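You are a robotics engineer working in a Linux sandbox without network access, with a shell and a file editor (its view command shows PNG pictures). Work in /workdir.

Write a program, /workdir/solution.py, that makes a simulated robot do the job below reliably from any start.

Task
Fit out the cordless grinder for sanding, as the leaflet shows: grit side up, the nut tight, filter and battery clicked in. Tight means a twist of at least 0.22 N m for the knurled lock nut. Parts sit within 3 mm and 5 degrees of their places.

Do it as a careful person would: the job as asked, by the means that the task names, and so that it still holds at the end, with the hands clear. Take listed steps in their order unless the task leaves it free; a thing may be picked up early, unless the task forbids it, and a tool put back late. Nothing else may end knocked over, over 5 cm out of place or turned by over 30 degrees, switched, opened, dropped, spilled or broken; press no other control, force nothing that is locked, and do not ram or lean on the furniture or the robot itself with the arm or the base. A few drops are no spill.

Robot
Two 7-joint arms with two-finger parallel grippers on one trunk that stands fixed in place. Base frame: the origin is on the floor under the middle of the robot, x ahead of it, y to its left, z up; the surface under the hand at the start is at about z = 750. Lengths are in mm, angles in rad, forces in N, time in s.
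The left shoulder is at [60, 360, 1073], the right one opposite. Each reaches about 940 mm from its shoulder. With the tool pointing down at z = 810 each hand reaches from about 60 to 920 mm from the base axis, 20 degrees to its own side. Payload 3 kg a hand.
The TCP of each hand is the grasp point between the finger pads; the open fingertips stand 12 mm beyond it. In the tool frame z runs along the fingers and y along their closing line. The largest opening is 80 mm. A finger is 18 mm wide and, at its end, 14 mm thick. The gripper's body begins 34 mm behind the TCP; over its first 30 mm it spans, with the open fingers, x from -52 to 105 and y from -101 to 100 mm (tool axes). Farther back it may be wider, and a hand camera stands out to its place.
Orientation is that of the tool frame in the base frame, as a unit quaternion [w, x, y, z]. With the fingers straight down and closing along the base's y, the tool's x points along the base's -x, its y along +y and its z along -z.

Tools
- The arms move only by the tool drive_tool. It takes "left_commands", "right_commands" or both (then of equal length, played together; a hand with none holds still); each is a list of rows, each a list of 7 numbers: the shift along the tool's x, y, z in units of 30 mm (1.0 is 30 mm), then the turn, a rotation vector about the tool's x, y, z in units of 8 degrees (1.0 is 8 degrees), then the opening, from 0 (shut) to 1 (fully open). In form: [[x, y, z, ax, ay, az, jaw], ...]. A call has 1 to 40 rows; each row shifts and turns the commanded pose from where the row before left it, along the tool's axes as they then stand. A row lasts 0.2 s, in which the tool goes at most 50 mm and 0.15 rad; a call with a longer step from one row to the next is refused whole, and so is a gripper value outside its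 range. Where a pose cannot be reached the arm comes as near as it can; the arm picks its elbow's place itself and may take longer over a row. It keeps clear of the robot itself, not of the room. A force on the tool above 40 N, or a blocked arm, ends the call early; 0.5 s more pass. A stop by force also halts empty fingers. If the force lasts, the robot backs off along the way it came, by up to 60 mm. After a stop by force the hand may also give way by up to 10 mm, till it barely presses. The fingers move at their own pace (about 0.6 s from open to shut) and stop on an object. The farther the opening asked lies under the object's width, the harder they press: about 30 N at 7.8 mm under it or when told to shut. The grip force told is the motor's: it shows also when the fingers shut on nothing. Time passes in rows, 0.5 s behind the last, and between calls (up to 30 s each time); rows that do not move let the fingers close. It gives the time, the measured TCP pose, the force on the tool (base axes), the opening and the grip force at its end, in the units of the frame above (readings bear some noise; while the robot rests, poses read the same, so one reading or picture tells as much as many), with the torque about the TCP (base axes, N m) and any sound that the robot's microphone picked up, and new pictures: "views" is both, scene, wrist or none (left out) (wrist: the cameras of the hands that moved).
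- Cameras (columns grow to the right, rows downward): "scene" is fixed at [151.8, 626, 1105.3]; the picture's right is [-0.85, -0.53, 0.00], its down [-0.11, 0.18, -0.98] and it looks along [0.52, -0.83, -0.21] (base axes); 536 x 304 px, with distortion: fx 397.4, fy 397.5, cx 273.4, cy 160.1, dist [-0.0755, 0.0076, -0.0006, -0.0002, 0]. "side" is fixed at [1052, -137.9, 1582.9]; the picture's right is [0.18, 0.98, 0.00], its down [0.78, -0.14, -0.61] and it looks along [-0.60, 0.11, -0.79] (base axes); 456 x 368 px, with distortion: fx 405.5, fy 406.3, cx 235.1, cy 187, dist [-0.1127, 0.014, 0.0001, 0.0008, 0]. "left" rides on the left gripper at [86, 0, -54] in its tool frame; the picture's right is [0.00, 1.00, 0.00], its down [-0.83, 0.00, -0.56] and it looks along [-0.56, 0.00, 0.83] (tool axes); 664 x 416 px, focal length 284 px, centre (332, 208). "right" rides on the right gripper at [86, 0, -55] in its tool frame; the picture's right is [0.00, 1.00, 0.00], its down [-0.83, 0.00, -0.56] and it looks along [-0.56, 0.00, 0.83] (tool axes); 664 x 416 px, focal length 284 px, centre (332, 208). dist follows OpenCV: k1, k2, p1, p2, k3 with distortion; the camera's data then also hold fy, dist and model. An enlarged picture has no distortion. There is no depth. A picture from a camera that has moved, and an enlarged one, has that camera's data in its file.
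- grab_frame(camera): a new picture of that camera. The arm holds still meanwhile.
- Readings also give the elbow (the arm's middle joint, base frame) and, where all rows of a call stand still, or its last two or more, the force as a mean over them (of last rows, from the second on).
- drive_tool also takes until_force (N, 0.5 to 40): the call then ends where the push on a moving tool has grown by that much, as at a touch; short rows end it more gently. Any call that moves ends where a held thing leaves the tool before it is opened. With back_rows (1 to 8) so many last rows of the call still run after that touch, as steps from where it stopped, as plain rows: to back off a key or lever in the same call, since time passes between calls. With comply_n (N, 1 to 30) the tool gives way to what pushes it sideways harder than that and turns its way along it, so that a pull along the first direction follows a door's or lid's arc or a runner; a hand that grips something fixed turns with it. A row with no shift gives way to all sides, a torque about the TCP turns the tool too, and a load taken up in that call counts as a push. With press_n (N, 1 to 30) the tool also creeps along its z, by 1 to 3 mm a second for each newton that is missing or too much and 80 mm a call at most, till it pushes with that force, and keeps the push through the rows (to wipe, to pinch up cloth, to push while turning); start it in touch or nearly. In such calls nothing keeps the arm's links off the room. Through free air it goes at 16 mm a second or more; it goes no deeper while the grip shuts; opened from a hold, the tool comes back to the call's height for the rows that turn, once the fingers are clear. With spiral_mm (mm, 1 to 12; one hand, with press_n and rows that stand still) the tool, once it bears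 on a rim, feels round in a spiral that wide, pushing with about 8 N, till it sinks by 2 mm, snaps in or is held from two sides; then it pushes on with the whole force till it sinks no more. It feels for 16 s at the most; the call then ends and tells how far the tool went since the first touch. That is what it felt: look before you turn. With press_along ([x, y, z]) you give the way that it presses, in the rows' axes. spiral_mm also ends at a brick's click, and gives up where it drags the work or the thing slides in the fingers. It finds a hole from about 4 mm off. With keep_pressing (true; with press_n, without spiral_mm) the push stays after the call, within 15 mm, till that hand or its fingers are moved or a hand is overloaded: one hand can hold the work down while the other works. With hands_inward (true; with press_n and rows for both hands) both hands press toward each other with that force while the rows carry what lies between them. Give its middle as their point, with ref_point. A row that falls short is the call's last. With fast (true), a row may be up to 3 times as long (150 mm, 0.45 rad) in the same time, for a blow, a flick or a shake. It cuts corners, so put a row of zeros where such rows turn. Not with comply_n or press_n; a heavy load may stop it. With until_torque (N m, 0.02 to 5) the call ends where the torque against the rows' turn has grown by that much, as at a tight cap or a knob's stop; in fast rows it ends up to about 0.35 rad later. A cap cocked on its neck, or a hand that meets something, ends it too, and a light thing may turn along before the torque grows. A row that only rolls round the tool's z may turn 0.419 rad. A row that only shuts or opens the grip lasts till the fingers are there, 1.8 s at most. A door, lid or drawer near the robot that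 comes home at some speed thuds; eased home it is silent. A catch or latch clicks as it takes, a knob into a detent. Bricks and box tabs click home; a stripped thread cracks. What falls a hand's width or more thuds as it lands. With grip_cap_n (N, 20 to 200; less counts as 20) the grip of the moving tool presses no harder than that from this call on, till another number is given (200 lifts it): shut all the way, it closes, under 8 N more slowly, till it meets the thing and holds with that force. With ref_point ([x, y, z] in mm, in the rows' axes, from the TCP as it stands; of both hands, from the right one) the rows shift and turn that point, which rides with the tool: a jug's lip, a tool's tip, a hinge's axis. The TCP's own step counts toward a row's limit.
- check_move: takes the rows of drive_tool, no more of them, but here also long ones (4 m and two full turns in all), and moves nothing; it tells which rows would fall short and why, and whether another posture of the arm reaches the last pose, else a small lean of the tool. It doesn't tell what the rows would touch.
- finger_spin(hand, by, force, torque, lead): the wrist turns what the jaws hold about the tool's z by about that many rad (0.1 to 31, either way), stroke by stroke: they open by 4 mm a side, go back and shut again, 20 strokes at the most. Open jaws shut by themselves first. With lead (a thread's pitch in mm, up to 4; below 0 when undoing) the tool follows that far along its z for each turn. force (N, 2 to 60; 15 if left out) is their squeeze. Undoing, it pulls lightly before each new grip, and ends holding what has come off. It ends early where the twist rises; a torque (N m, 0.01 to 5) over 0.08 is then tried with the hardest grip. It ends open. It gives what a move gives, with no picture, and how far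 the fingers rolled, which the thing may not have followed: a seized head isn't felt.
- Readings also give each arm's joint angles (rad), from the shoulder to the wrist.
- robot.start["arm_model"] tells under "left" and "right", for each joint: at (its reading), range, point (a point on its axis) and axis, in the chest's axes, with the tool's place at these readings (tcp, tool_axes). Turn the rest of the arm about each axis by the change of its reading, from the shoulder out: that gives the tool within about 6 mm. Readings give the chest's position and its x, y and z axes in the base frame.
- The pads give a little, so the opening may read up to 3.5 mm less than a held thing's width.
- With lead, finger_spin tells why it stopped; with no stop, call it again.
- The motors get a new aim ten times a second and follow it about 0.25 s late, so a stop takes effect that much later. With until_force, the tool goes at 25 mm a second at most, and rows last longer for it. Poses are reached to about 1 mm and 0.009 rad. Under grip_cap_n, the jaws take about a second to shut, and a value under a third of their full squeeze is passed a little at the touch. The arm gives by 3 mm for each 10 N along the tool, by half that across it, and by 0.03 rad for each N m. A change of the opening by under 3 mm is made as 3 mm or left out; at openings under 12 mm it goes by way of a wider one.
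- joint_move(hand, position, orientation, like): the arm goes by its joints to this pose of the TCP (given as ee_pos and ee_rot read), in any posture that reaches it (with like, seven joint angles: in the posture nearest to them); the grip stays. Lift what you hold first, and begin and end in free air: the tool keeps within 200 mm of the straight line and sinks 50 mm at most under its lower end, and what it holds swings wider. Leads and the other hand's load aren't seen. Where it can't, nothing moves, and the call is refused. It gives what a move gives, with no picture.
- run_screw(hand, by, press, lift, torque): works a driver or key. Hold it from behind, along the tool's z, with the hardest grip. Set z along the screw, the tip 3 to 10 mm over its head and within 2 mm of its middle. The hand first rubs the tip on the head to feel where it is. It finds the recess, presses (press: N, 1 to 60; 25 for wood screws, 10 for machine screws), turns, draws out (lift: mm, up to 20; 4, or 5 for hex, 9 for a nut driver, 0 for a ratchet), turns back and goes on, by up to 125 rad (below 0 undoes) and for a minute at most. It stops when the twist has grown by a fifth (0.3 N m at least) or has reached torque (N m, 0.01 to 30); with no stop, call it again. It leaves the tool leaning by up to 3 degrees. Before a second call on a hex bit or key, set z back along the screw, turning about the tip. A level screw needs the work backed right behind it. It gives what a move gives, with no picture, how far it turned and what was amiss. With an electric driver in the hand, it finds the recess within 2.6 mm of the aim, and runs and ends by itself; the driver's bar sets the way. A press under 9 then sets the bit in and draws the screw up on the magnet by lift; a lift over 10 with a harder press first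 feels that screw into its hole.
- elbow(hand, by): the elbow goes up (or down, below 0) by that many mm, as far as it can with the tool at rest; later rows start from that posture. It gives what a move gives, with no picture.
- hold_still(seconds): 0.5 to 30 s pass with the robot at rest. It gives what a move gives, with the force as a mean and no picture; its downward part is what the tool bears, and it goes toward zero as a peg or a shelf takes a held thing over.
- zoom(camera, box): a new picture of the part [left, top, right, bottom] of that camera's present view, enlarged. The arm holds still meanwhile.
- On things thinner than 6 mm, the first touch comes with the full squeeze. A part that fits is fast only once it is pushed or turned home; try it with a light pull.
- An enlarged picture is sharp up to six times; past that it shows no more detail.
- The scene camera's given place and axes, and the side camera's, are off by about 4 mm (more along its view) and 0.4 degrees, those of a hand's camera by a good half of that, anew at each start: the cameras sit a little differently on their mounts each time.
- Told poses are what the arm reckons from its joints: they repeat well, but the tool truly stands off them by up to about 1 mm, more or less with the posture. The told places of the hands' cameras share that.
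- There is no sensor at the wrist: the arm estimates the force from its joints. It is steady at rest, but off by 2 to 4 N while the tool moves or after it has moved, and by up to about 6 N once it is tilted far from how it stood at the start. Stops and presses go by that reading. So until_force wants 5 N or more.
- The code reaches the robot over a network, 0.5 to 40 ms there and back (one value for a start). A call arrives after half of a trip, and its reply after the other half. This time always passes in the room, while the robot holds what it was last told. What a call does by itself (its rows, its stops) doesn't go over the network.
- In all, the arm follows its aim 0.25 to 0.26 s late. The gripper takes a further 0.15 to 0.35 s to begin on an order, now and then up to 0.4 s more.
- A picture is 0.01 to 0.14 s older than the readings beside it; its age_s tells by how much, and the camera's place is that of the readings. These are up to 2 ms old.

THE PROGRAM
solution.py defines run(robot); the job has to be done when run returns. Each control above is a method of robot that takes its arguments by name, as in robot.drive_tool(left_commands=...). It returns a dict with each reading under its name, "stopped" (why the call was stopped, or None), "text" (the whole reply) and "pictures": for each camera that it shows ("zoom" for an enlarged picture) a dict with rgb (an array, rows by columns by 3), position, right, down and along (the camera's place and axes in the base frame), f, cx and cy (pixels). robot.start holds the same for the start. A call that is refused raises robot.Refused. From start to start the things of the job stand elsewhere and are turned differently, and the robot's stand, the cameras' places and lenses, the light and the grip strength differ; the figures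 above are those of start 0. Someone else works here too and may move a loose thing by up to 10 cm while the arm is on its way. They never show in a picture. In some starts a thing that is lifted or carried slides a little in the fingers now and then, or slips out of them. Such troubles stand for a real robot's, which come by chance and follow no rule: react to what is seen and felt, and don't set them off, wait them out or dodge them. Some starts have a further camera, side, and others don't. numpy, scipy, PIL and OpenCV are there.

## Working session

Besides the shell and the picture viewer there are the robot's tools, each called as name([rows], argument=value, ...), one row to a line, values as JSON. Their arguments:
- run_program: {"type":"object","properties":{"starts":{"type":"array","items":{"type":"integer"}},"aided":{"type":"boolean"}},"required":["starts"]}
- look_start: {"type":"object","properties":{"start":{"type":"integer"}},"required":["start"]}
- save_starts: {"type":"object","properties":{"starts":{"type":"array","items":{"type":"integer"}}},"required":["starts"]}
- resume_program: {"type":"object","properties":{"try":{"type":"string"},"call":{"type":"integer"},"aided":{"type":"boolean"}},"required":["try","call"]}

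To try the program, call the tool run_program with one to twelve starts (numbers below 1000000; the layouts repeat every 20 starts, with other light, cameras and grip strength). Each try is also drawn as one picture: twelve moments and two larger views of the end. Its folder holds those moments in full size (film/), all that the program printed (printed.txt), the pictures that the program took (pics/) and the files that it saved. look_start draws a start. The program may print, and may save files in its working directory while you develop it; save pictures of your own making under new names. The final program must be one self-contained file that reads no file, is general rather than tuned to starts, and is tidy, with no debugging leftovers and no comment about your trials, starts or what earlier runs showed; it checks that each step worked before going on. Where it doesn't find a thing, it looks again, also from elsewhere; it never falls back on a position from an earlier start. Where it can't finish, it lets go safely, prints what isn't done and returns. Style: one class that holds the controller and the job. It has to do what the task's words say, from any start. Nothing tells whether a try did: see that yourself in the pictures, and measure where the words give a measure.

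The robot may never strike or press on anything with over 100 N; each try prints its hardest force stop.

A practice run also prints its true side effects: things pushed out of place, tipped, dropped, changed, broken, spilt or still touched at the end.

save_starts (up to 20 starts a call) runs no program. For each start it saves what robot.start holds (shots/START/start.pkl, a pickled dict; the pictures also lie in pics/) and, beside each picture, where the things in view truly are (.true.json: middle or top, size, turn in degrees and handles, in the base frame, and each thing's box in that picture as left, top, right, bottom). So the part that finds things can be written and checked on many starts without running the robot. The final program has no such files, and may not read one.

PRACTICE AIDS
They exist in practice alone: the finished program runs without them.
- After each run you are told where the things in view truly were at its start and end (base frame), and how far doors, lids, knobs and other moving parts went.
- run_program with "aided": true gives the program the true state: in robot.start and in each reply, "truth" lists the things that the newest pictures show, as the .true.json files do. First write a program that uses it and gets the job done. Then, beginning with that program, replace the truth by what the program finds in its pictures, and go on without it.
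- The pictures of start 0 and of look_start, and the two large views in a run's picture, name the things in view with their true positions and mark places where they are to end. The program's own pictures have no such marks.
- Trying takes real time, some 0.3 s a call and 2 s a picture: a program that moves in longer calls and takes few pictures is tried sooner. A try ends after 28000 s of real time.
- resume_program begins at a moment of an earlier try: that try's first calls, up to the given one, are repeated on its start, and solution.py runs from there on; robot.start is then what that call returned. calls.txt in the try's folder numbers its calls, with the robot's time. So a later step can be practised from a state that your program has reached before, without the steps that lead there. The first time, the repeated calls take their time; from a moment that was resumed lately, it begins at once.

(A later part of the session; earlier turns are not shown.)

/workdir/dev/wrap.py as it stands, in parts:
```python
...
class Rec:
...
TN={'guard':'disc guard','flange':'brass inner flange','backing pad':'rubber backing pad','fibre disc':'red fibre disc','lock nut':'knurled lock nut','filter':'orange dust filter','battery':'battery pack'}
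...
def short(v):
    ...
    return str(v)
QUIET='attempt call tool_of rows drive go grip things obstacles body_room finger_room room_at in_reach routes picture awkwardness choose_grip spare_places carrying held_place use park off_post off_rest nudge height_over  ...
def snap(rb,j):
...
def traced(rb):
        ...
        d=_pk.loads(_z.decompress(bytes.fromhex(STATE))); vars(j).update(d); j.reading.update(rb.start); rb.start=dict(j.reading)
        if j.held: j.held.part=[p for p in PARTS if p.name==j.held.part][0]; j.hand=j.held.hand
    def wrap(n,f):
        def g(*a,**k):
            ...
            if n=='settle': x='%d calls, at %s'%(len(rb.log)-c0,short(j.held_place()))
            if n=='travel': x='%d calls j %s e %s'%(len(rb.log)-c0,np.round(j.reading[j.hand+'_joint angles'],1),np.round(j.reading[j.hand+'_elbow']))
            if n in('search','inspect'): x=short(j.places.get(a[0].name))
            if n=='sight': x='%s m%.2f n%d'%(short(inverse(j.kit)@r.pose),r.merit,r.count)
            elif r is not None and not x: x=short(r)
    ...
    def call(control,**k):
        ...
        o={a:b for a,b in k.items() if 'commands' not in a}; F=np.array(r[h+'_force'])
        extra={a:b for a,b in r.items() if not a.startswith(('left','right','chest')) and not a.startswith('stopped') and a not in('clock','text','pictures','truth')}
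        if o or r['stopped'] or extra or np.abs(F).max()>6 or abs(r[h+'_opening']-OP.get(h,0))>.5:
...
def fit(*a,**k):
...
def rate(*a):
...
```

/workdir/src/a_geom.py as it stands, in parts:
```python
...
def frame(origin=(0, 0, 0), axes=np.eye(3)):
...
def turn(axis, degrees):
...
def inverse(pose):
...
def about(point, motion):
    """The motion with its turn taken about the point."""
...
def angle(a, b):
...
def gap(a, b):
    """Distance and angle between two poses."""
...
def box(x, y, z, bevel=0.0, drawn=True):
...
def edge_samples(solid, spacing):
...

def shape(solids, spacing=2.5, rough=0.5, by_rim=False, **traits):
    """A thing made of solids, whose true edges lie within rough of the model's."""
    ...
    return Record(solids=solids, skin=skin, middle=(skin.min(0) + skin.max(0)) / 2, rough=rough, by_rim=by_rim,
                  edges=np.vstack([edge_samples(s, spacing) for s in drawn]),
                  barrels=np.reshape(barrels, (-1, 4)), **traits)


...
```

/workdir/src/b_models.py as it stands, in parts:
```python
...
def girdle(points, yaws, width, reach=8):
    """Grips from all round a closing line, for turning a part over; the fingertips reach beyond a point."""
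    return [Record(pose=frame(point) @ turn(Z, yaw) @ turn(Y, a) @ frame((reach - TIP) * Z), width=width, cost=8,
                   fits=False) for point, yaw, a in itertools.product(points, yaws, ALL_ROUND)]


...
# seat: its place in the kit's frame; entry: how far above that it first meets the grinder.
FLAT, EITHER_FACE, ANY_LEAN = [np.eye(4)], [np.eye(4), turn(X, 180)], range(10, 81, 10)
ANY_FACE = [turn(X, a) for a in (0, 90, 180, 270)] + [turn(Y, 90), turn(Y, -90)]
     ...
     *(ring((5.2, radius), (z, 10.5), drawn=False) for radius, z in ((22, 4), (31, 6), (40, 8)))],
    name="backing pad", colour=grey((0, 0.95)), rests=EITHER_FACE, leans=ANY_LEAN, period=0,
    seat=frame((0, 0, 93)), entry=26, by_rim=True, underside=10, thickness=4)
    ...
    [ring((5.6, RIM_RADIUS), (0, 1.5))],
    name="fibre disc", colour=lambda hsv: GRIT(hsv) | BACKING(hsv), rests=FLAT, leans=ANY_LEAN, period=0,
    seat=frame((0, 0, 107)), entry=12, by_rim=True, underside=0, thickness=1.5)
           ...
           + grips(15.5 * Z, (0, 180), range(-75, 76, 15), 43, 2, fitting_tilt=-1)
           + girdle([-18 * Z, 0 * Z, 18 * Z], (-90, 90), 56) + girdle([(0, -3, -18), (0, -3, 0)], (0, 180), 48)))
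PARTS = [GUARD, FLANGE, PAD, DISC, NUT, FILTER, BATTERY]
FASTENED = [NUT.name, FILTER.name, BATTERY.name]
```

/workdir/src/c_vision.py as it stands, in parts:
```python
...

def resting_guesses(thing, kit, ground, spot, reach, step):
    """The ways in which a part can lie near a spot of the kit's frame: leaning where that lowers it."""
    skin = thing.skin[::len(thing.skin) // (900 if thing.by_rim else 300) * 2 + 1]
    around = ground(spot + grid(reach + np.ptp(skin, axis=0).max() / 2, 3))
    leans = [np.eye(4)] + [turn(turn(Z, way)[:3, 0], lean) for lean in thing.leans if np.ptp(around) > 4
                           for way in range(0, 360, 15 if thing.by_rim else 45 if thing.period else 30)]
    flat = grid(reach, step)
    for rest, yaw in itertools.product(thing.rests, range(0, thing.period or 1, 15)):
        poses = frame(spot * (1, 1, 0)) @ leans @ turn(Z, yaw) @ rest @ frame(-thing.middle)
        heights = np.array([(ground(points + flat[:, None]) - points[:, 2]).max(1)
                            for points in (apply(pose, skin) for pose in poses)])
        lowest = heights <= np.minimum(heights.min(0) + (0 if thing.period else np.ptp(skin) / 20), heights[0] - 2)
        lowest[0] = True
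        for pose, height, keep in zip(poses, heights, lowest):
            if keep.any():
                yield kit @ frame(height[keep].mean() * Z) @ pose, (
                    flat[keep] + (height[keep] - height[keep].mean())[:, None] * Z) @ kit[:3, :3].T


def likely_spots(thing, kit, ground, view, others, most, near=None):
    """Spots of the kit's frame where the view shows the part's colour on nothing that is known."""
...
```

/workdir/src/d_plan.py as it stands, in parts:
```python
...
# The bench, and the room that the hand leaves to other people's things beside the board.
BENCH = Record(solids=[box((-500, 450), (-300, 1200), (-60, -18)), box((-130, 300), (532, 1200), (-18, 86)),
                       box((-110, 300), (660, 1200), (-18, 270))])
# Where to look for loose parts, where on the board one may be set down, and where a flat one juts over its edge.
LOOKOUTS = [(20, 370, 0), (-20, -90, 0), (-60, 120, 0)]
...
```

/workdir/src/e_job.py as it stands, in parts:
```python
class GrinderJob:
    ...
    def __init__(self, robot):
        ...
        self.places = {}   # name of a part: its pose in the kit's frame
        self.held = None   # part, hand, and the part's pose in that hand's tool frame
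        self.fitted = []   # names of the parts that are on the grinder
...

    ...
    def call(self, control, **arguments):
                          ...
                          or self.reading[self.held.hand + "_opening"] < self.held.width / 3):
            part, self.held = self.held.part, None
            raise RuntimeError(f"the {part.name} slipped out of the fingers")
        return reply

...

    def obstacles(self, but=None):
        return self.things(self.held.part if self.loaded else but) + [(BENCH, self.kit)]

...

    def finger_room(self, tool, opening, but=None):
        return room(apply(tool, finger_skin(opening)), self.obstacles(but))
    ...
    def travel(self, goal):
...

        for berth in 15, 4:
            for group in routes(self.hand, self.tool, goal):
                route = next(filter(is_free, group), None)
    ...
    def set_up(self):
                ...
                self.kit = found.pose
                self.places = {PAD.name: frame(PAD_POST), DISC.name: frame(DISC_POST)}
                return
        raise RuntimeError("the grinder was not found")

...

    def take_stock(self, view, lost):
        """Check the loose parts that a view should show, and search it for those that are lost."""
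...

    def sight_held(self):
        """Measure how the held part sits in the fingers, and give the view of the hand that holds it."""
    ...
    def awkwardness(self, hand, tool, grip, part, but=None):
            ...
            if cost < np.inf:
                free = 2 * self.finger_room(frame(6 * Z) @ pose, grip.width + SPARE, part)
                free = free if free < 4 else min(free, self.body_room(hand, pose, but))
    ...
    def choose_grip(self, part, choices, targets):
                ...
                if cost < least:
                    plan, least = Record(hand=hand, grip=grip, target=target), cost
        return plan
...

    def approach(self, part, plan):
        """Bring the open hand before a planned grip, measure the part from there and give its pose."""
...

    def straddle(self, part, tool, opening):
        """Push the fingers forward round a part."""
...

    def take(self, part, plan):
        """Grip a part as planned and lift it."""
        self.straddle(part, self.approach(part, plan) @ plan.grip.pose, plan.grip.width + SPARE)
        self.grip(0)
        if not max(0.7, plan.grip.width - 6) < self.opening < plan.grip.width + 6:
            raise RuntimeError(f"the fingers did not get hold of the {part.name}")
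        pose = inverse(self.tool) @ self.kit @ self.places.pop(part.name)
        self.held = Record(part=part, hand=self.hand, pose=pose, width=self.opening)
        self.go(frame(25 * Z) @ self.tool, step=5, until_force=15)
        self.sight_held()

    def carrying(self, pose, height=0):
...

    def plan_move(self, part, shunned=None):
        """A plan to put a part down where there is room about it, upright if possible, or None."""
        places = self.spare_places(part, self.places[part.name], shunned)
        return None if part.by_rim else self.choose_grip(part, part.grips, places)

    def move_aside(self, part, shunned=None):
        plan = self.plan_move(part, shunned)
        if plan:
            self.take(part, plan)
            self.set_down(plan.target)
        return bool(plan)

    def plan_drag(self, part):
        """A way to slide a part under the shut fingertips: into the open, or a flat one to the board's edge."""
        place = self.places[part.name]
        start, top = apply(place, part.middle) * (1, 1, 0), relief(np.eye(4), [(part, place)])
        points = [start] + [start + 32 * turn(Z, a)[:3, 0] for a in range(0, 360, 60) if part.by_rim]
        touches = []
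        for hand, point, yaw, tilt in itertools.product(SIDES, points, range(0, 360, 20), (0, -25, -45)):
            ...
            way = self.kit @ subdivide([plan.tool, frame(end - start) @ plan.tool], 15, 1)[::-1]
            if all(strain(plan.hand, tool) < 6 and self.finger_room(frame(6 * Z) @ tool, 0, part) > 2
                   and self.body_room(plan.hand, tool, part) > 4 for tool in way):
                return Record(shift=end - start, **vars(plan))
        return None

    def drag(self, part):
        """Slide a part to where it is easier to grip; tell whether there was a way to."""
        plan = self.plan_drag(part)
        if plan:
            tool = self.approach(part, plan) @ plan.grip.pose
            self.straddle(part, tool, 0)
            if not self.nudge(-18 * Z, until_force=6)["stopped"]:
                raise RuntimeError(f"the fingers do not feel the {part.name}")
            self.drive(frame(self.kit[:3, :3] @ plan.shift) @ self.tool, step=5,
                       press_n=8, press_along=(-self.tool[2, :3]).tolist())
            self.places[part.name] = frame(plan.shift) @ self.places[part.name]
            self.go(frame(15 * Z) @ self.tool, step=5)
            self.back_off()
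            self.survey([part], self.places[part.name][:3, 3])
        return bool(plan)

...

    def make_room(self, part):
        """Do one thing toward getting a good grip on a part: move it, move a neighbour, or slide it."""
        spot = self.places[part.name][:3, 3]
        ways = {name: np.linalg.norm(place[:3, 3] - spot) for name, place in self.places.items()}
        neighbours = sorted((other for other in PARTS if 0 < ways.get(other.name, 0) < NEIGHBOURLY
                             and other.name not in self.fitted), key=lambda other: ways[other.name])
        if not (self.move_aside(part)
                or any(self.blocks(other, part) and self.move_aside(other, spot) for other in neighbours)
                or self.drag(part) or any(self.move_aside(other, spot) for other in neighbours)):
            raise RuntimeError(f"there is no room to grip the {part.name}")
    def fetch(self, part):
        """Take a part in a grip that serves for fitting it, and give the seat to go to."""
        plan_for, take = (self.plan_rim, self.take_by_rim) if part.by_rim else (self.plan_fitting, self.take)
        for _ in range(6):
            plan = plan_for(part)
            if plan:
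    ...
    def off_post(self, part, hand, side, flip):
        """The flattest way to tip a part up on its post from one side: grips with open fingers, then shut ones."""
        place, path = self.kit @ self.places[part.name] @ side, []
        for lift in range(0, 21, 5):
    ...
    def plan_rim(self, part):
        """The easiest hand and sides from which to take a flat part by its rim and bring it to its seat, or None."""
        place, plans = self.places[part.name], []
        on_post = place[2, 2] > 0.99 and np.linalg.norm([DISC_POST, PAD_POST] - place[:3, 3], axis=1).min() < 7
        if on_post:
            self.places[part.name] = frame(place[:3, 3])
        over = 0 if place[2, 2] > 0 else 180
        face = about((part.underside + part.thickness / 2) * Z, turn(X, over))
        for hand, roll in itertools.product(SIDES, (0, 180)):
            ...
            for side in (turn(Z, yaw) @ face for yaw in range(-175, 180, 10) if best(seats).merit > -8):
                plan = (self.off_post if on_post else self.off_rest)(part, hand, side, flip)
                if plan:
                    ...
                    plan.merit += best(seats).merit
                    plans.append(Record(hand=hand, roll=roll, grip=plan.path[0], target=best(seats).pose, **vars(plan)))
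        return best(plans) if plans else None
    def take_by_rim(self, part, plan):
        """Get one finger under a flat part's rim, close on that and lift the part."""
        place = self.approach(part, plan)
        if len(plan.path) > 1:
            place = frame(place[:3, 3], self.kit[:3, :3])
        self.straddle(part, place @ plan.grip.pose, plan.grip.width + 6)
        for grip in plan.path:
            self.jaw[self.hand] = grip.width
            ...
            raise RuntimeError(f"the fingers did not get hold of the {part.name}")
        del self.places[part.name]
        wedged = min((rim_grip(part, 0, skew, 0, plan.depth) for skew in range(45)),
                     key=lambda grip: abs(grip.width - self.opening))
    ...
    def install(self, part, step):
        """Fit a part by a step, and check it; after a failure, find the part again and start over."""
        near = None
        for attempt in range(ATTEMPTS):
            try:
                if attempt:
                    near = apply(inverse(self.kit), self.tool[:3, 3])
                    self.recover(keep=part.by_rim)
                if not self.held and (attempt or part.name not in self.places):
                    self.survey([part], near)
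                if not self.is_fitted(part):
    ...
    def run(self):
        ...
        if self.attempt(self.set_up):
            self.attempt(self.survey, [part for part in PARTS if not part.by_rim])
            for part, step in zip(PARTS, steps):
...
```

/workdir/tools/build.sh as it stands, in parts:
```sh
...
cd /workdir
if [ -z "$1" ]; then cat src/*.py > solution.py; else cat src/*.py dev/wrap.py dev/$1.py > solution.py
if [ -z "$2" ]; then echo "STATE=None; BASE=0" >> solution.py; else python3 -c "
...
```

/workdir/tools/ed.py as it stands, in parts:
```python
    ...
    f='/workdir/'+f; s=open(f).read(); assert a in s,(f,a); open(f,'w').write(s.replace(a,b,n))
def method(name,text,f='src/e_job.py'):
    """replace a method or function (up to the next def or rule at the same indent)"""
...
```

View /workdir/runs/035_start4/film.png

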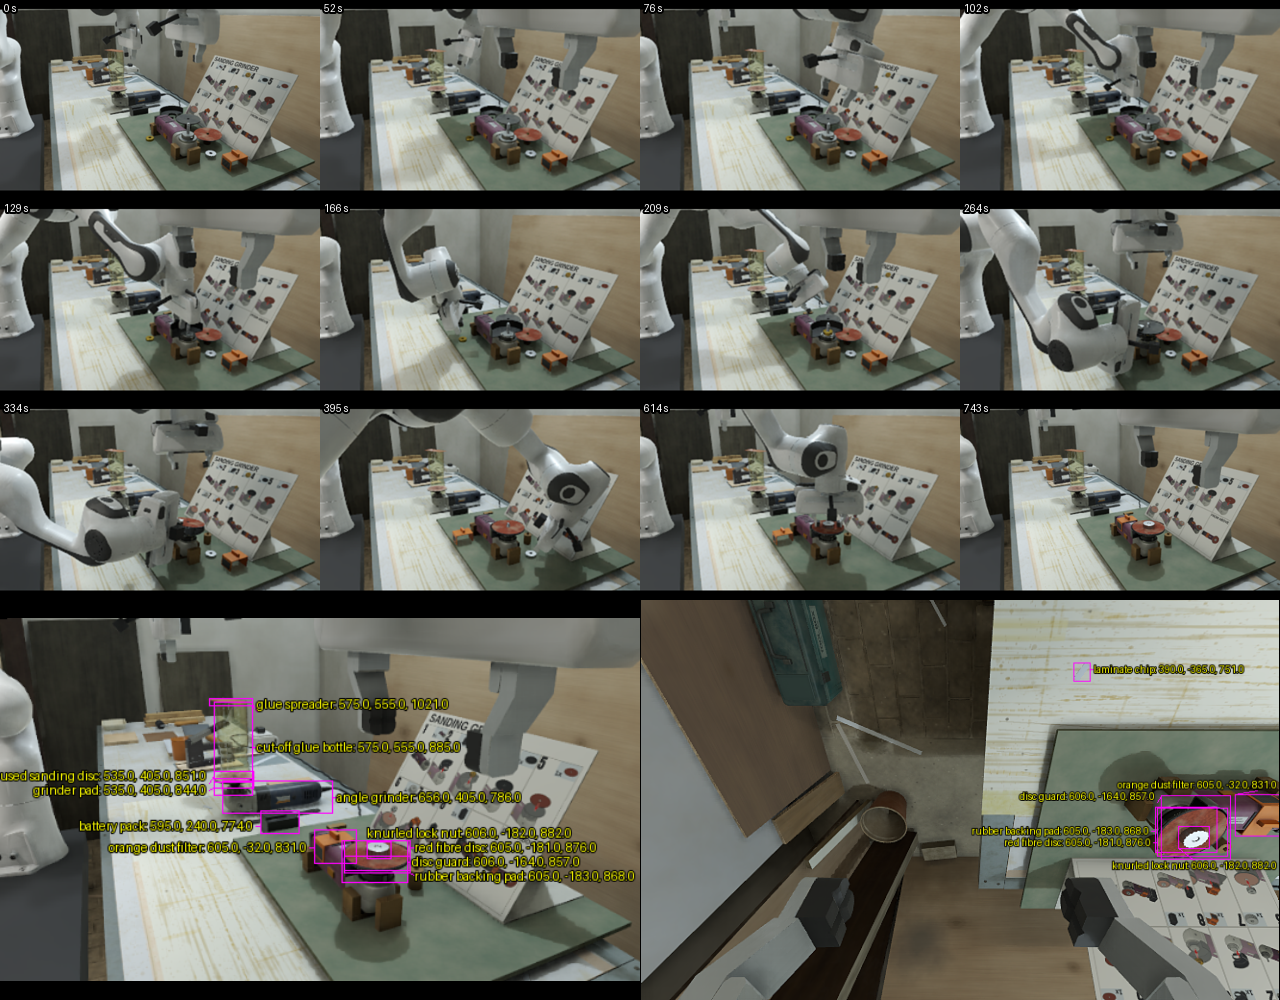

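```bash
cd /workdir && cat tools/fake.py tools/truth.py; ls shots | head -30; python3 - <<'E'
import json,glob
for s in range(20):
    seen={}
    for f in glob.glob(f'/workdir/shots/{s}/pics/*.true.json')+glob.glob(f'/workdir/shots/{s}/*.true.json'):
        d=json.load(open(f))
        for t in (d if isinstance(d,list) else d.get('things',[])): seen[t['name']]=t
    if s==0: print(list(seen)); print(seen[list(seen)[0]])
E
```

```text
exec(open('/workdir/tools/core.py').read())
def layout(s):
    T={}
    for k in (s,s+20): T.update(truth(k))
    b=np.array(T['red fibre disc']['centre'])-(110,45,37) if 'red fibre disc' in T else np.array(T['cordless grinder']['centre'])-(-1,109,65)
    class R: start={'pictures':{},'left_ee_pos':[400,380,1150],'right_ee_pos':[400,-380,1150],'left_ee_rot':[0,0,1,0],'right_ee_rot':[0,0,1,0],'left_opening':80,'right_opening':80}
    j=GrinderJob(R); j.kit=frame((*b[:2],768))
    c=lambda n:np.array(T[TN[n]]['centre'])-j.kit[:3,3]
    j.places={'guard':GUARD.seat,'flange':FLANGE.seat,PAD.name:frame(PAD_POST),DISC.name:frame(DISC_POST),'lock nut':frame(c('lock nut')),'filter':frame((105,-105,0)),
      'battery':frame(c('battery'))@(turn(X,90) if T[TN['battery']]['tilt']>45 else np.eye(4))}
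    return j
import json,glob,sys,pickle
def truth(s):
    T={}
    for f in glob.glob(f'/workdir/shots/{s}/pics/*.true.json'):
        for t in json.load(open(f))['things']:
            T[t['name']]=t
    return T
if __name__=='__main__':
  for s in map(int,sys.argv[1:]):
    T=truth(s)
    st=pickle.load(open(f'/workdir/shots/{s}/start.pkl','rb'))
    print('==',s,st['left_ee_pos'],st['right_ee_pos'],st['chest position'],list(st['pictures']))
    for n in ['grinder kit board','cordless grinder','grinder leaflet','disc guard','brass inner flange','rubber backing pad','red fibre disc','knurled lock nut','orange dust filter','battery pack']:
        t=T.pop(n,None)
        if t: print('  ',n[:18].ljust(18),[int(x) for x in t['centre']],t['size'] if s==0 else '',int(t['yaw']),t['tilt'],[int(x) for x in t['foot_top_z']])
        else: print('  ',n,None)
    print('   others',[(n,[int(x) for x in t['centre']]) for n,t in T.items()] if s<3 else list(T))
0
1
10
11
12
13
14
15
16
17
18
19
2
20
21
22
23
24
25
26
27
28
29
3
30
31
32
33
34
35
['disc guard', 'brass inner flange', 'rubber backing pad', 'red fibre disc', 'knurled lock nut', 'orange dust filter', 'battery pack', 'used sanding disc', 'grinder pad', 'flat file', 'angle grinder', 'cordless grinder', 'laminate chip', 'cut-off glue bottle', 'grinder kit board', 'grinder leaflet']
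{'name': 'disc guard', 'centre': [710.0, 147.0, 785.0], 'size': [81.0, 116.0, 34.0], 'yaw': -90.0, 'tilt': 0, 'foot_top_z': [768.0, 802.0], 'box': [243, 126, 308, 218]}
```

```bash
cd /workdir && python3 - <<'E'
exec(open('tools/fake.py').read())
for s in range(20):
    T={}
    for k in (s+20,s): T.update(truth(k))
    j=layout(s); o=j.kit[:3,3]
    f=lambda n:'%s y%d t%d'%((np.array(T[n]['centre'])-o).round().astype(int),T[n]['yaw'],T[n]['tilt']) if n in T else None
    print(s,o[:2],*[f(TN[n]) for n in('battery','flange','lock nut','filter','guard')],sep=' | ')
    if s in(0,):
        for n,t in T.items():
            if n not in TN.values(): print('     ',n,(np.array(t['centre'])-o).round(),t['size'],t['yaw'],np.array(t['foot_top_z'])-768)
A={}
for s in range(40):
    o=layout(s%20).kit[:3,3]
    for n,t in truth(s).items():
        if n not in TN.values(): A.setdefault(n,set()).add((*(np.array(t['centre'])-o).round(-1).astype(int).tolist(),t['yaw'],*t['size']))
for n in A: print(n,A[n])
E
```

```text
0 | [ 605. -180.] | [-29 362  24] y100 t90 | [-139  158   -4] y73 t56 | [  37 -139    6] y103 t0 | [ 105 -105   25] y-90 t0 | [105 327  17] y-90 t0
      used sanding disc [-70. 585.  83.] [100.0, 100.0, 1.0] -90.0 [83. 84.]Traceback (most recent call last):
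  File "<stdin>", line 10, in <module>
KeyError: 'size'
```

```bash
cd /workdir && python3 - <<'E'
exec(open('tools/fake.py').read())
for s in range(20):
    T={}
    for k in (s+20,s): T.update(truth(k))
    j=layout(s); o=j.kit[:3,3]
    f=lambda n:'%s y%d t%d'%(','.join(map(str,(np.array(T[n]['centre'])-o).round().astype(int))),T[n]['yaw'],T[n]['tilt']) if n in T else None
    print(s,*[f(TN[n]) for n in('battery','flange','lock nut')],sep=' | ')
A={}
for s in range(40):
    o=layout(s%20).kit[:3,3]
    for n,t in truth(s).items():
        if n not in TN.values(): A.setdefault(n,set()).add((*(np.array(t['centre'])-o).round(-1).astype(int).tolist(),t.get('yaw'),*t.get('size',[])))
for n in A: print(n,A[n])
E
```

```text
0 | -29,362,24 y100 t90 | -139,158,-4 y73 t56 | 37,-139,6 y103 t0
1 | -33,417,19 y90 t105 | -156,-130,-14 y130 t0 | 87,-43,6 y76 t0
2 | 42,432,16 y90 t83 | -84,-162,4 y108 t0 | 25,-106,6 y57 t0
3 | -40,327,38 y-90 t0 | -100,187,4 y3 t0 | 33,-108,6 y-112 t0
4 | -10,431,6 y80 t90 | -66,156,4 y80 t0 | 71,-31,6 y2 t0
5 | -40,327,38 y-90 t0 | -156,-58,-14 y157 t180 | 27,-95,6 y-51 t0
6 | -5,457,10 y93 t90 | -68,218,4 y-94 t0 | 71,-45,6 y58 t0
7 | -11,377,24 y107 t90 | -162,-168,-14 y110 t0 | 113,-48,6 y-110 t0
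8 | 47,435,15 y60 t90 | -164,177,-14 y-27 t0 | -34,-69,6 y-23 t0
9 | -40,349,24 y-141 t90 | -162,70,-14 y172 t0 | 31,-78,6 y147 t0
10 | -21,411,20 y90 t113 | -148,33,-14 y177 t0 | -35,-97,6 y-78 t0
11 | 87,424,17 y90 t80 | -53,-164,4 y109 t0 | 5,-120,6 y-90 t0
12 | -40,327,38 y-90 t0 | -114,-99,4 y-45 t0 | 35,-72,6 y-164 t0
13 | -40,327,38 y-90 t0 | -167,-95,-14 y7 t0 | 15,-82,6 y-69 t0
14 | -40,327,38 y-90 t0 | -116,-108,4 y59 t0 | 28,-70,6 y155 t0
15 | -1,318,24 y-159 t90 | -162,68,-14 y-47 t0 | 5,-120,6 y-90 t0
16 | -40,327,38 y-90 t0 | -87,-41,4 y-61 t0 | -14,-86,6 y93 t0
17 | 13,430,14 y82 t90 | -168,-12,-14 y162 t0 | 23,-100,6 y169 t0
18 | 3,342,24 y166 t90 | -145,48,-14 y-55 t0 | -23,-84,6 y-170 t0
19 | -24,364,24 y10 t90 | -101,-143,4 y-132 t0 | -20,-86,6 y29 t0
used sanding disc {(-70, 580, 80, -90.0, 100.0, 100.0, 1.0)}
grinder pad {(-70, 580, 80, None)}
flat file {(0, 500, -20, 3.0, 270.0, 20.0, 4.0)}
angle grinder {(50, 580, 20, 180.0, 306.0, 63.0, 73.0), (50, 580, 20, -180.0, 306.0, 63.0, 73.0)}
cordless grinder {(0, 110, 60, -90.0, 282.0, 62.0, 109.0)}
laminate chip {(-220, -180, -20, -30.0, 25.0, 10.0, 1.0), (120, -220, -20, 50.0, 40.0, 8.0, 1.0), (-130, 660, -20, -65.0, 34.0, 9.0, 1.0)}
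cut-off glue bottle {(-30, 740, 120, -90.0, 88.0, 85.0, 270.0)}
grinder kit board {(120, 100, 20, -90.0, 600.0, 490.0, 70.0)}
grinder leaflet {(260, 100, 130, -90.0, 420.0, 193.0, 265.0)}
glue spreader {(-30, 740, 250, -65.0, 132.0, 50.0, 1.0)}
grinder switch {(30, 620, 10, None)}
```

```bash
cd /workdir && python3 - <<'E'
exec(open('tools/core.py').read())
L={}
for d in sorted(glob.glob('runs/*_start*')):
    if not os.path.exists(d+'/states.pkl'): continue
    S=pickle.load(open(d+'/states.pkl','rb'))
    if min(S)>0: continue
    for c in sorted(S):
        s=pickle.loads(zlib.decompress(S[c]))
        if len(s['places'])==7: L[int(d.split('start')[1])%20]=(d,c); break
print(sorted(L.items()))
pickle.dump(L,open('/workdir/tools/first.pkl','wb'))
E
ls runs | tr '\n' ' ' | cut -c1-3000; du -sh runs; df -h . | tail -1
```

```text
[(0, ('runs/027_start0', 34)), (1, ('runs/035_start1', 35)), (2, ('runs/032_start22', 31)), (3, ('runs/031_start3', 32)), (4, ('runs/035_start4', 35)), (5, ('runs/033_start5', 33)), (6, ('runs/031_start6', 33)), (7, ('runs/033_start7', 33)), (8, ('runs/032_start8', 45)), (9, ('runs/033_start9', 26)), (10, ('runs/035_start10', 33)), (11, ('runs/033_start11', 36)), (12, ('runs/033_start12', 33)), (13, ('runs/033_start13', 33)), (14, ('runs/035_start14', 31)), (15, ('runs/032_start15', 35)), (16, ('runs/032_start16', 32)), (17, ('runs/033_start17', 35)), (18, ('runs/032_start18', 33)), (19, ('runs/033_start19', 33))]
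002_start0 004_start13 005_start0 006_start13 007_start12 008_start0 008_start1 008_start2 008_start3 008_start4 008_start5 008_start6 008_start7 008_start8 008_start9 009_start10 009_start11 009_start12 009_start13 009_start14 009_start15 009_start16 009_start17 009_start18 009_start19 010_start0 010_start14 011_start13 012_start13 013_start13 014_start13 015_start13 016_start13 017_start13 018_start13 019_start13 020_start13 021_start13 022_start13 023_start13 024_start13 025_start13 026_start13 027_start0 027_start1 027_start2 027_start3 028_start2 029_start2 030_start2 031_start1 031_start10 031_start3 031_start4 031_start5 031_start6 031_start7 031_start9 032_start11 032_start12 032_start13 032_start14 032_start15 032_start16 032_start17 032_start18 032_start19 032_start22 032_start5 032_start8 033_start1 033_start10 033_start11 033_start12 033_start13 033_start14 033_start17 033_start19 033_start4 033_start5 033_start7 033_start9 034_start1 034_start4 035_start1 035_start10 035_start14 035_start4 
2.2G	runs
/dev/vda        252G  3.8G   78G   5% /
```

```bash
cd /workdir && cp -r src /tmp/src_bak36 && python3 - <<'E'
exec(open('tools/ed.py').read())
J='src/e_job.py'
sub('src/d_plan.py','''BENCH = Record(solids=[box((-500, 450), (-300, 1200), (-60, -18)), box((-130, 300), (532, 1200), (-18, 86)),
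                       box((-110, 300), (660, 1200), (-18, 270))])''','''BENCH = Record(solids=[
    box((-500, 450), (-300, 1200), (-60, -18)), box(140, (480, 520), (-18, -13)), ring(54, (-18, 87), (-70, 585)),
    box((-70, 300), (550, 1200), (-18, 58)), box((-110, 300), (660, 1200), (-18, 270))])''')
sub('src/b_models.py','''           + girdle([-18 * Z, 0 * Z, 18 * Z], (-90, 90), 56) + girdle([(0, -3, -18), (0, -3, 0)], (0, 180), 48)))''',
'''           + girdle([-18 * Z, 0 * Z, 18 * Z], (-90, 90), 56) + girdle([(0, -3, -18), (0, -3, 0)], (0, 180), 48)
           + girdle([0 * Z], (-90, 90), 56, -7) + girdle([-3 * Y], (0, 180), 48, -12)))''')
sub('src/b_models.py','''    return [Record(pose=frame(point) @ turn(Z, yaw) @ turn(Y, a) @ frame((reach - TIP) * Z), width=width, cost=8,
                   fits=False) for point, yaw, a in itertools.product(points, yaws, ALL_ROUND)]''',
'''    return [Record(pose=frame(point) @ turn(Z, yaw) @ turn(Y, a) @ frame((reach - TIP) * Z), width=width, fits=False,
                   cost=8 if reach > 0 else 40) for point, yaw, a in itertools.product(points, yaws, ALL_ROUND)]''')
sub('src/b_models.py','range(10, 81, 10)','range(10, 91, 10)')
method('resting_guesses','''
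def resting_guesses(thing, kit, ground, spot, reach, step):
    """The ways in which a part can lie near a spot of the kit's frame: flat, on edge, or leaning where that lowers it."""
    skin = thing.skin[::len(thing.skin) // (900 if thing.by_rim else 300) * 2 + 1]
    uneven = np.ptp(ground(spot + grid(reach + np.ptp(skin, axis=0).max() / 2, 3))) > 4
    ways = range(0, 360, 15 if thing.by_rim else 45 if thing.period else 24)
    steady, leans = zip((True, np.eye(4)), *((lean == 90, turn(turn(Z, way)[:3, 0], lean))
                                             for lean in thing.leans if uneven or lean == 90 for way in ways))
    flat = grid(reach, step)
    for rest, yaw in itertools.product(thing.rests, range(0, thing.period or 1, 15)):
        poses = frame(spot * (1, 1, 0)) @ leans @ turn(Z, yaw) @ rest @ frame(-thing.middle)
        heights = np.array([(ground(points + flat[:, None]) - points[:, 2]).max(1)
                            for points in (apply(pose, skin) for pose in poses)])
        lowest = heights <= np.minimum(heights.min(0) + (0 if thing.period else np.ptp(skin) / 20), heights[0] - 2)
        lowest[list(steady)] = True
        for pose, height, keep in zip(poses, heights, lowest):
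            if keep.any():
                yield kit @ frame(height[keep].mean() * Z) @ pose, (
                    flat[keep] + (height[keep] - height[keep].mean())[:, None] * Z) @ kit[:3, :3].T
''','src/c_vision.py')
sub('src/b_models.py','rests=EITHER_FACE, leans=ANY_LEAN,','rests=EITHER_FACE, leans=ANY_LEAN[:-1],')
sub('src/b_models.py','BACKING(hsv), rests=FLAT, leans=ANY_LEAN,','BACKING(hsv), rests=FLAT, leans=ANY_LEAN[:-1],')

sub(J,'''        self.held = None   #''','''        self.lost = {}     # name of a part whose place is not known: where it was last, or None
        self.held = None   #''')
sub(J,'''            part, self.held = self.held.part, None
            raise''','''            part, tool, self.held = self.held.part, self.tool_of(self.held.hand), None
            self.lost[part.name] = apply(inverse(self.kit), tool[:3, 3])
            raise''')
method('finger_room','''
    def finger_room(self, tool, opening, but=None, skim=0):
        """Free room about the fingers, less their lowest skim mm."""
        points = apply(tool, finger_skin(opening))
        points[:, 2] = np.maximum(points[:, 2], points[:, 2].min() + skim)
        return room(points, self.obstacles(but))
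''')
sub(J,'''        for berth in 15, 4:
''','''        for berth in (15, 4) if ends[1][1] > -4 else ():
''')
sub(J,'''                self.places = {PAD.name: frame(PAD_POST), DISC.name: frame(DISC_POST)}
''','''                self.places = {PAD.name: frame(PAD_POST), DISC.name: frame(DISC_POST)}
                self.lost = {part.name: None for part in PARTS if part.name not in self.places}
''')
method('look_at','''
    def look_at(self, spot, way=330, facing=Z):
        """Bring a camera over a spot of the kit's frame, as nearly along a direction as it can, and give its view."""
        options = []
        for hand, lean, yaw in itertools.product(SIDES, (15, 25, 35, 45), (0, 30, 60)):
            pose = aim(apply(self.kit, spot), way, lean, -SIDES[hand] * yaw)
            free = min(self.body_room(hand, pose), self.finger_room(pose, 80))
            cost = strain(hand, pose) + yaw / 20 + (hand != self.hand) - 23 * abs((pose @ CAMERA)[:3, 2] @ facing)
            options.append(Record(hand=hand, pose=pose, merit=free - cost))
        self.use(best(options).hand)
        self.travel(best(options).pose)
        if self.opening < 75:
            self.grip(80)
        return self.sight_kit()
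''')
method('sight','''
    def shows(self, view, part):
        return share_in_sight(part, self.kit @ self.places[part.name], view, self.things(but=part)) > 0.8

    def sight(self, part):
        """Measure a part anew in an enlarged picture, and tell whether it is still about its noted place."""
        pose, others = self.kit @ self.places[part.name], self.things(but=part)
        views = [self.picture(apply(pose, part.skin))]
        found = best_pose(part, [(pose, grid(4, 1))], views, others, (4, 4, 1, 2, 2, 6), 1.5, tries=2)
        found = found if found.merit > SURE else polish(part, found, views, others)
        if found.merit > LIKELY:
            self.places[part.name] = inverse(self.kit) @ found.pose
        return found.merit > LIKELY

    def grounds(self, part):
        """What a lost part may lie on: one that has been elsewhere before may also lie on other parts."""
        parts = [(thing, pose) for thing, pose in self.things(but=part)
                 if hasattr(thing, "seat") and self.lost[part.name] is not None]
        return [relief(self.kit, [(KIT, self.kit), *more]) for more in (parts, [])]

    def examine(self, part, place):
        """Fit a lost part to an enlarged picture of a place, and note it as found if that leaves no doubt."""
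        views, others = [self.picture(apply(self.kit @ place, part.skin))], self.things(but=part)
        found = find_resting(part, self.kit, self.grounds(part), apply(place, part.middle), views, others, 16, 12)
        found = polish(part, found, views, others)
        place, slant = inverse(self.kit) @ found.pose, angle(views[0].eye - found.pose[:3, 3], found.pose[:3, 2])
        if found.merit > SURE and (part.period or not 70 < slant < 110):
            self.places[part.name] = place
            del self.lost[part.name]
        return Record(part=part, place=place, merit=found.merit)
''')
method('search','''
    def search(self, part, view):
        """Search a view for a lost part, and give the fits that remain in doubt."""
        others, grounds, doubts = self.things(but=part), self.grounds(part), []
        count = 3 if part.period or part.by_rim else 10
        likely = likely_spots(part, self.kit, grounds[0], view, others, 3 * count, self.lost[part.name])
        for first in range(0, len(likely), count):
            rough = [find_resting(part, self.kit, grounds, spot, [view], others, 40 if part.by_rim else 24, 40 // count)
                     for spot in likely[first:first + count]]
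            for guess in sorted(rough, key=lambda found: -found.merit)[:3]:
                if guess.merit > 0.5:
                    doubts.append(self.examine(part, inverse(self.kit) @ guess.pose))
                if part.name not in self.lost:
                    return []
        return doubts
''')
method('take_stock','''
    def take_stock(self, view):
        """Check the loose parts that a view should show, search it for the lost ones, and give the doubtful fits."""
        for part in self.loose_parts():
            if self.shows(view, part) and not self.sight(part):
                self.lost[part.name] = self.places.pop(part.name)[:3, 3]
        return [doubt for part in sorted(PARTS, key=lambda part: -len(part.skin)) if part.name in self.lost
                for doubt in self.search(part, view)]
''')
method('survey','''
    def survey(self, near=None):
        """Look about, first near a point, till no part is lost; go close to what might be one."""
        spots, visited = np.array(LOOKOUTS, float), []
        if near is not None:
            close = near * (1, 1, 0) + np.array([(0, 0, 0), (-40, 90, 0), (-40, -90, 0)])
            spots = np.vstack([close, spots[np.linalg.norm(spots - near, axis=1).argsort()]])
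        for number, spot in enumerate(np.vstack([spots, spots + (70, 45, 0), spots - (70, 45, 0)]), 1):
            doubts = [doubt for doubt in self.take_stock(self.look_at(np.minimum(spot, (60, 420, 0))))
                      if doubt.merit > 0.7 and all(gap(doubt.place, place)[0] > 20 for place in visited)]
            if doubts and (near is not None or number >= len(spots)):
                part, place = best(doubts).part, best(doubts).place
                visited.append(place)
                if self.attempt(self.look_at, apply(place, part.middle), 230, Z if part.period else place[:3, 2]):
                    self.examine(part, place)
            if not self.lost:
                return
''')
sub(J,'''    def obstacles(self''','''    def loose_parts(self):
        return [part for part in PARTS if part.name in self.places and part.name not in self.fitted]

    def neighbours(self, part, within):
        """The loose parts near one, the nearest first."""
        ways = {other.name: gap(self.places[part.name], self.places[other.name])[0] for other in self.loose_parts()}
        return sorted((other for other in PARTS if 0 < ways.get(other.name, 0) < within), key=lambda p: ways[p.name])

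    def obstacles(self''')
sub(J,'self.finger_room(frame(6 * Z) @ pose, grip.width + SPARE, part)','self.finger_room(pose, grip.width + SPARE, part, 6)')
sub(J,'self.finger_room(frame(6 * Z) @ tool, 0, part)','self.finger_room(tool, 0, part, 6)')
sub(J,'plan, least = Record(hand=hand, grip=grip, target=target), cost','plan, least = Record(hand=hand, grip=grip, opening=grip.width + SPARE, target=target), cost')
method('approach','''
    def approach(self, part, planner):
        """Bring the open fingers round a part, planning anew till the plan suits what is measured from close by.

        Gives the plan, or None if the planner finds none.
        """
        for tolerance in 4, 5, 7, 10:
            plan = planner(part)
            if not plan:
                return None
            self.use(plan.hand)
            self.jaw[self.hand] = 80
            planned = self.kit @ self.places[part.name] @ plan.grip.pose
            self.travel(planned @ frame(-STAND_OFF * Z))
            view = self.sight_kit()
            if not self.sight(part):
                raise RuntimeError(f"the {part.name} is no longer where it was")
            for other in self.neighbours(part, 100):
                if self.shows(view, other):
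                    self.sight(other)
            tool = self.kit @ self.levelled(part) @ plan.grip.pose
            way = [tool @ frame(-back * Z) for back in (25, 12, 0)]
            if max(gap(planned, tool)) < tolerance and all(
                    self.finger_room(pose, plan.opening, part, 6) > 0.9 and self.body_room(self.hand, pose, part) > 2
                    for pose in way):
                self.grip(plan.opening)
                self.drive(*way, step=4.5, until_force=9)
                if gap(self.tool, tool)[0] > 2.5:
                    raise RuntimeError(f"the fingers met something on their way to the {part.name}")
                return plan
        raise RuntimeError(f"the measures of the {part.name} do not agree")

    def is_on_post(self, part):
        place = self.places[part.name]
        return place[2, 2] > 0.99 and np.linalg.norm([DISC_POST, PAD_POST] - place[:3, 3], axis=1).min() < 7

    def levelled(self, part):
        """A part's place, made level if it lies on a post."""
        return frame(self.places[part.name][:3, 3]) if part.by_rim and self.is_on_post(part) else self.places[part.name]
''')
method('straddle','')
method('take','''
    def take(self, part, plan):
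        """Close the fingers on a part and lift it."""
        self.grip(0)
        if not max(0.7, plan.grip.width - 6) < self.opening < plan.grip.width + 6:
            raise RuntimeError(f"the fingers did not get hold of the {part.name}")
        pose = inverse(self.tool) @ self.kit @ self.places.pop(part.name)
        self.held = Record(part=part, hand=self.hand, pose=pose, width=self.opening)
        self.go(frame(25 * Z) @ self.tool, step=5, until_force=15)
        self.sight_held()
''')
method('plan_move','''
    def plan_move(self, part, shunned=None):
        """A plan to put a part down where there is room about it, upright if possible, or None.

        A ring that stands on its edge may be taken from either face.
        """
        place = self.places[part.name]
        for face in EITHER_FACE if not part.period and place[2, 2] < 0.3 else FLAT:
            self.places[part.name] = place @ face
            plan = self.choose_grip(part, part.grips, self.spare_places(part, place @ face, shunned))
            if plan:
                return plan
        self.places[part.name] = place
        return None
''')
sub('src/a_geom.py','def shape(solids, spacing=2.5, rough=0.5, by_rim=False, **traits):','def shape(solids, spacing=2.5, rough=0.5, by_rim=False, grips=(), **traits):')
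sub('src/a_geom.py','''                  edges=np.vstack([edge_samples(s, spacing) for s in drawn]),''','''                  grips=grips, edges=np.vstack([edge_samples(s, spacing) for s in drawn]),''')
method('move_aside','''
    def move_aside(self, part, shunned=None):
        plan = self.approach(part, lambda part: self.plan_move(part, shunned))
        if plan:
            self.take(part, plan)
            self.set_down(plan.target)
        return bool(plan)
''')
sub(J,'''        place = self.places[part.name]
        start, top = apply''','''        place = self.places[part.name]
        if apply(place, part.skin)[:, 2].min() < -5:
            return None
        start, top = apply''')
sub(J,'return Record(shift=end - start, **vars(plan))','return Record(shift=end - start, opening=0, **vars(plan))')
method('drag','''
    def drag(self, part):
        """Slide a part to where it is easier to grip; tell whether there was a way to."""
        plan = self.approach(part, self.plan_drag)
        if plan:
            if not self.nudge(-18 * Z, until_force=6)["stopped"]:
                raise RuntimeError(f"the fingers do not feel the {part.name}")
            self.drive(frame(self.kit[:3, :3] @ plan.shift) @ self.tool, step=4, until_force=14,
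                       press_n=8, press_along=(-self.tool[2, :3]).tolist())
            self.places[part.name] = frame(plan.shift) @ self.places[part.name]
            self.go(frame(15 * Z) @ self.tool, step=5)
            self.back_off()
            self.find(part)
        return bool(plan)
''')
method('make_room','''
    def make_room(self, part):
        """Do one thing toward getting a good grip on a part: move it, move a neighbour, or slide it."""
        spot, neighbours = self.places[part.name][:3, 3], self.neighbours(part, NEIGHBOURLY)
        if not (self.move_aside(part)
                or any(self.blocks(other, part) and self.move_aside(other, spot) for other in neighbours)
                or self.drag(part) or any(self.move_aside(other, spot) for other in neighbours)):
            raise RuntimeError(f"there is no room to grip the {part.name}")
''')
sub(J,'''        plan_for, take = (''','''        planner, take = (''')
sub(J,'plan = plan_for(part)','plan = self.approach(part, planner)')
sub(J,'place, path = self.kit @ self.places[part.name] @ side, []','place, path = self.kit @ self.levelled(part) @ side, []')
sub(J,'''        place, plans = self.places[part.name], []
        on_post = place[2, 2] > 0.99 and np.linalg.norm([DISC_POST, PAD_POST] - place[:3, 3], axis=1).min() < 7
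        if on_post:
            self.places[part.name] = frame(place[:3, 3])
        over = 0 if place[2, 2] > 0 else 180
''','''        plans, over = [], 0 if self.places[part.name][2, 2] > 0 else 180
''')
sub(J,'self.off_post if on_post else','self.off_post if self.is_on_post(part) else')
sub(J,'''                    plans.append(Record(hand=hand, roll=roll, grip=plan.path[0], target=best(seats).pose, **vars(plan)))''',
'''                    plans.append(Record(hand=hand, roll=roll, grip=plan.path[0], opening=plan.path[0].width + 6,
                                        target=best(seats).pose, **vars(plan)))''')
sub(J,'''        """Get one finger under a flat part's rim, close on that and lift the part."""
        place = self.approach(part, plan)
        if len(plan.path) > 1:
            place = frame(place[:3, 3], self.kit[:3, :3])
        self.straddle(part, place @ plan.grip.pose, plan.grip.width + 6)
''','''        """With one finger under a flat part's rim, close on that and lift the part."""
        place = self.kit @ self.levelled(part)
''')
sub(J,'''        del self.places[part.name]
        raise RuntimeError(f"the {part.name} is not on its seat")''','''        self.lost[part.name] = self.places.pop(part.name)[:3, 3]
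        raise RuntimeError(f"the {part.name} is not on its seat")''')
sub(J,'''    def sight_held(self):''','''    def find(self, part):
        """Make sure of a part's place."""
        self.survey(self.lost[part.name] if part.name in self.lost else self.places[part.name][:3, 3])
        if part.name in self.lost:
            raise RuntimeError(f"the {part.name} is not to be found")

    def sight_held(self):''')
sub(J,'''        near = None
        for attempt''','''        for attempt''')
sub(J,'''                    near = apply(inverse(self.kit), self.tool[:3, 3])
''','')
sub(J,'''                if not self.held and (attempt or part.name not in self.places):
                    self.survey([part], near)''','''                if not self.held and (attempt or part.name in self.lost):
                    self.find(part)''')
sub(J,'self.attempt(self.survey, [part for part in PARTS if not part.by_rim])','self.attempt(self.survey)')
method('polish','''
def polish(thing, found, views, others):
    """Try for a clearly better fit from poses that are turned a little either way."""
    for degrees, axis in itertools.product((-16, 16, -8, 8, -8, 8), (X, Y, Z) if thing.period else (X, Y)):
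        turned = about(apply(found.pose, thing.middle), turn(found.pose[:3, :3] @ axis, degrees)) @ found.pose
        other = fit(thing, turned, views, others, (5, 5, 3, 10, 10, 10), (5, 4, 3, 2, 1.5, 1, 0.7))
        if rate(thing, other, views, others).merit > found.merit + 0.03:
            found = other
    return found
''','src/c_vision.py')
W='dev/wrap.py'
sub(W,"nudge height_over is_handy'","nudge height_over is_handy shows grounds loose_parts neighbours is_on_post levelled take_stock'")
sub(W,"if n=='sight': x='%s m%.2f n%d'%(short(inverse(j.kit)@r.pose),r.merit,r.count)","if n=='sight': x='%s %s m%.2f n%d'%(r,short(j.places[a[0].name]),BEST[0].merit,BEST[0].count)")
sub(W,"if n=='travel': x='%d calls j %s e %s'%(len(rb.log)-c0,np.round(j.reading[j.hand+'_joint angles'],1),np.round(j.reading[j.hand+'_elbow']))","if n=='travel': x='%d calls room %.0f j %s'%(len(rb.log)-c0,j.room_at(a[0]),np.round(j.reading[j.hand+'_joint angles'],1))")
sub(W,"LEN={","""BEST=[None]
def _keep(f):
    def g(*a,**k):
        BEST[0]=f(*a,**k); return BEST[0]
    return g
best_pose=_keep(best_pose); polish=_keep(polish)
LEN={""")
sub(W,"and a not in('clock','text','pictures','truth')}","and a not in('clock','text','pictures','truth','stops so far')}")
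sub(W,"        if j.held: j.held.part=[p","        j.lost.update({p.name:apply(inverse(j.kit),j.tool[:3,3]) for p in PARTS if p.name not in j.places and p.name not in j.lost and not (j.held and j.held.part==p.name)})\n        if j.held: j.held.part=[p")
E
grep -n "polish(\|self.sight(\|survey(" src/*.py; cat tools/t_drop.py tools/cases.py; tools/build.sh m_all; python3 -m pyflakes solution.py 2>/dev/null | head
```

```text
src/c_vision.py:231:def polish(thing, found, views, others):
src/e_job.py:248:        found = found if found.merit > SURE else polish(part, found, views, others)
src/e_job.py:263:        found = polish(part, found, views, others)
src/e_job.py:288:            if self.shows(view, part) and not self.sight(part):
src/e_job.py:293:    def survey(self, near=None):
src/e_job.py:312:        self.survey(self.lost[part.name] if part.name in self.lost else self.places[part.name][:3, 3])
src/e_job.py:411:            if not self.sight(part):
src/e_job.py:415:                    self.sight(other)
exec(open('/workdir/tools/cases.py').read())
ims=[]; i=int(sys.argv[1]); R={}
for c in cases():
    if len(sys.argv)>2 and c.name.replace(' ','') not in sys.argv[2:]: continue
    if not (c.tilt or c.name in('19disc','11 pad')): continue
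    j=job_at(c.d,c.P[i+1].call); j.hand=c.P[i].hand; part=c.part; v,z=(pview(q,j.cameras) for q in c.P[i:i+2]); others=j.things(but=part); o=''
    t=time.time(); g=[relief(j.kit,ths) for ths in ([t for t in others if t[0] is not HAND],others[:2])]; sp=likely_spots(part,j.kit,g[0],v,others,3,c.at+(20,20,0))
    F=[find_resting(part,j.kit,g,s,[v],others,40 if part.by_rim else 24,12) for s in sp]
    if not F: print(c.name,'none'); continue
    f=best(F); at=apply(inverse(j.kit)@f.pose,part.middle)
    f2=polish(part,find_resting(part,j.kit,g,at,[z],others,16,12),[z],others,(5,5,3,10,10,10))
    o+=' | %s %s -> m%.2f s%.2f e%.1f t%.0f vis%.2f %.0fs'%([int(np.linalg.norm((s-c.at)[:2])) for s in sp],[round(float(x.merit),2) for x in F],f2.merit,f2.support,np.linalg.norm(apply(inverse(j.kit)@f2.pose,part.middle)-c.at),angle(f2.pose[:3,2],Z),share_in_sight(part,f2.pose,z,others),time.time()-t)
    ims.append(draw(z,[(part,f2.pose)],others,sc=.64)); pickle.dump(inverse(j.kit)@f2.pose,open('/tmp/found_%s_%d.pkl'%(c.name.replace(' ',''),i),'wb'))
    print(c.name,c.tilt,o,flush=True)
mont(ims,3)
exec(open('/workdir/tools/core.py').read())
import re
def cases(pat='032*'):
    out=[]
    for d in sorted(glob.glob('/workdir/runs/'+pat),key=lambda d:int(d.split('start')[-1])):
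        for c,n,v,t in re.findall(r'\[(\d+)\] LIES ([a-z ]+) \[(.*)\] (\d+)',open(d+'/log.txt').read()):
            P=[q for q in run_pics(d) if q.call<=int(c)][-8:]
            out.append(Record(d=d,c=int(c),part=[p for p in PARTS if p.name==n][0],at=np.array(v.split(),float),tilt=int(t),P=P,name=d.split('start')[-1]+n[-4:]))
    return out
1881 solution.py
```

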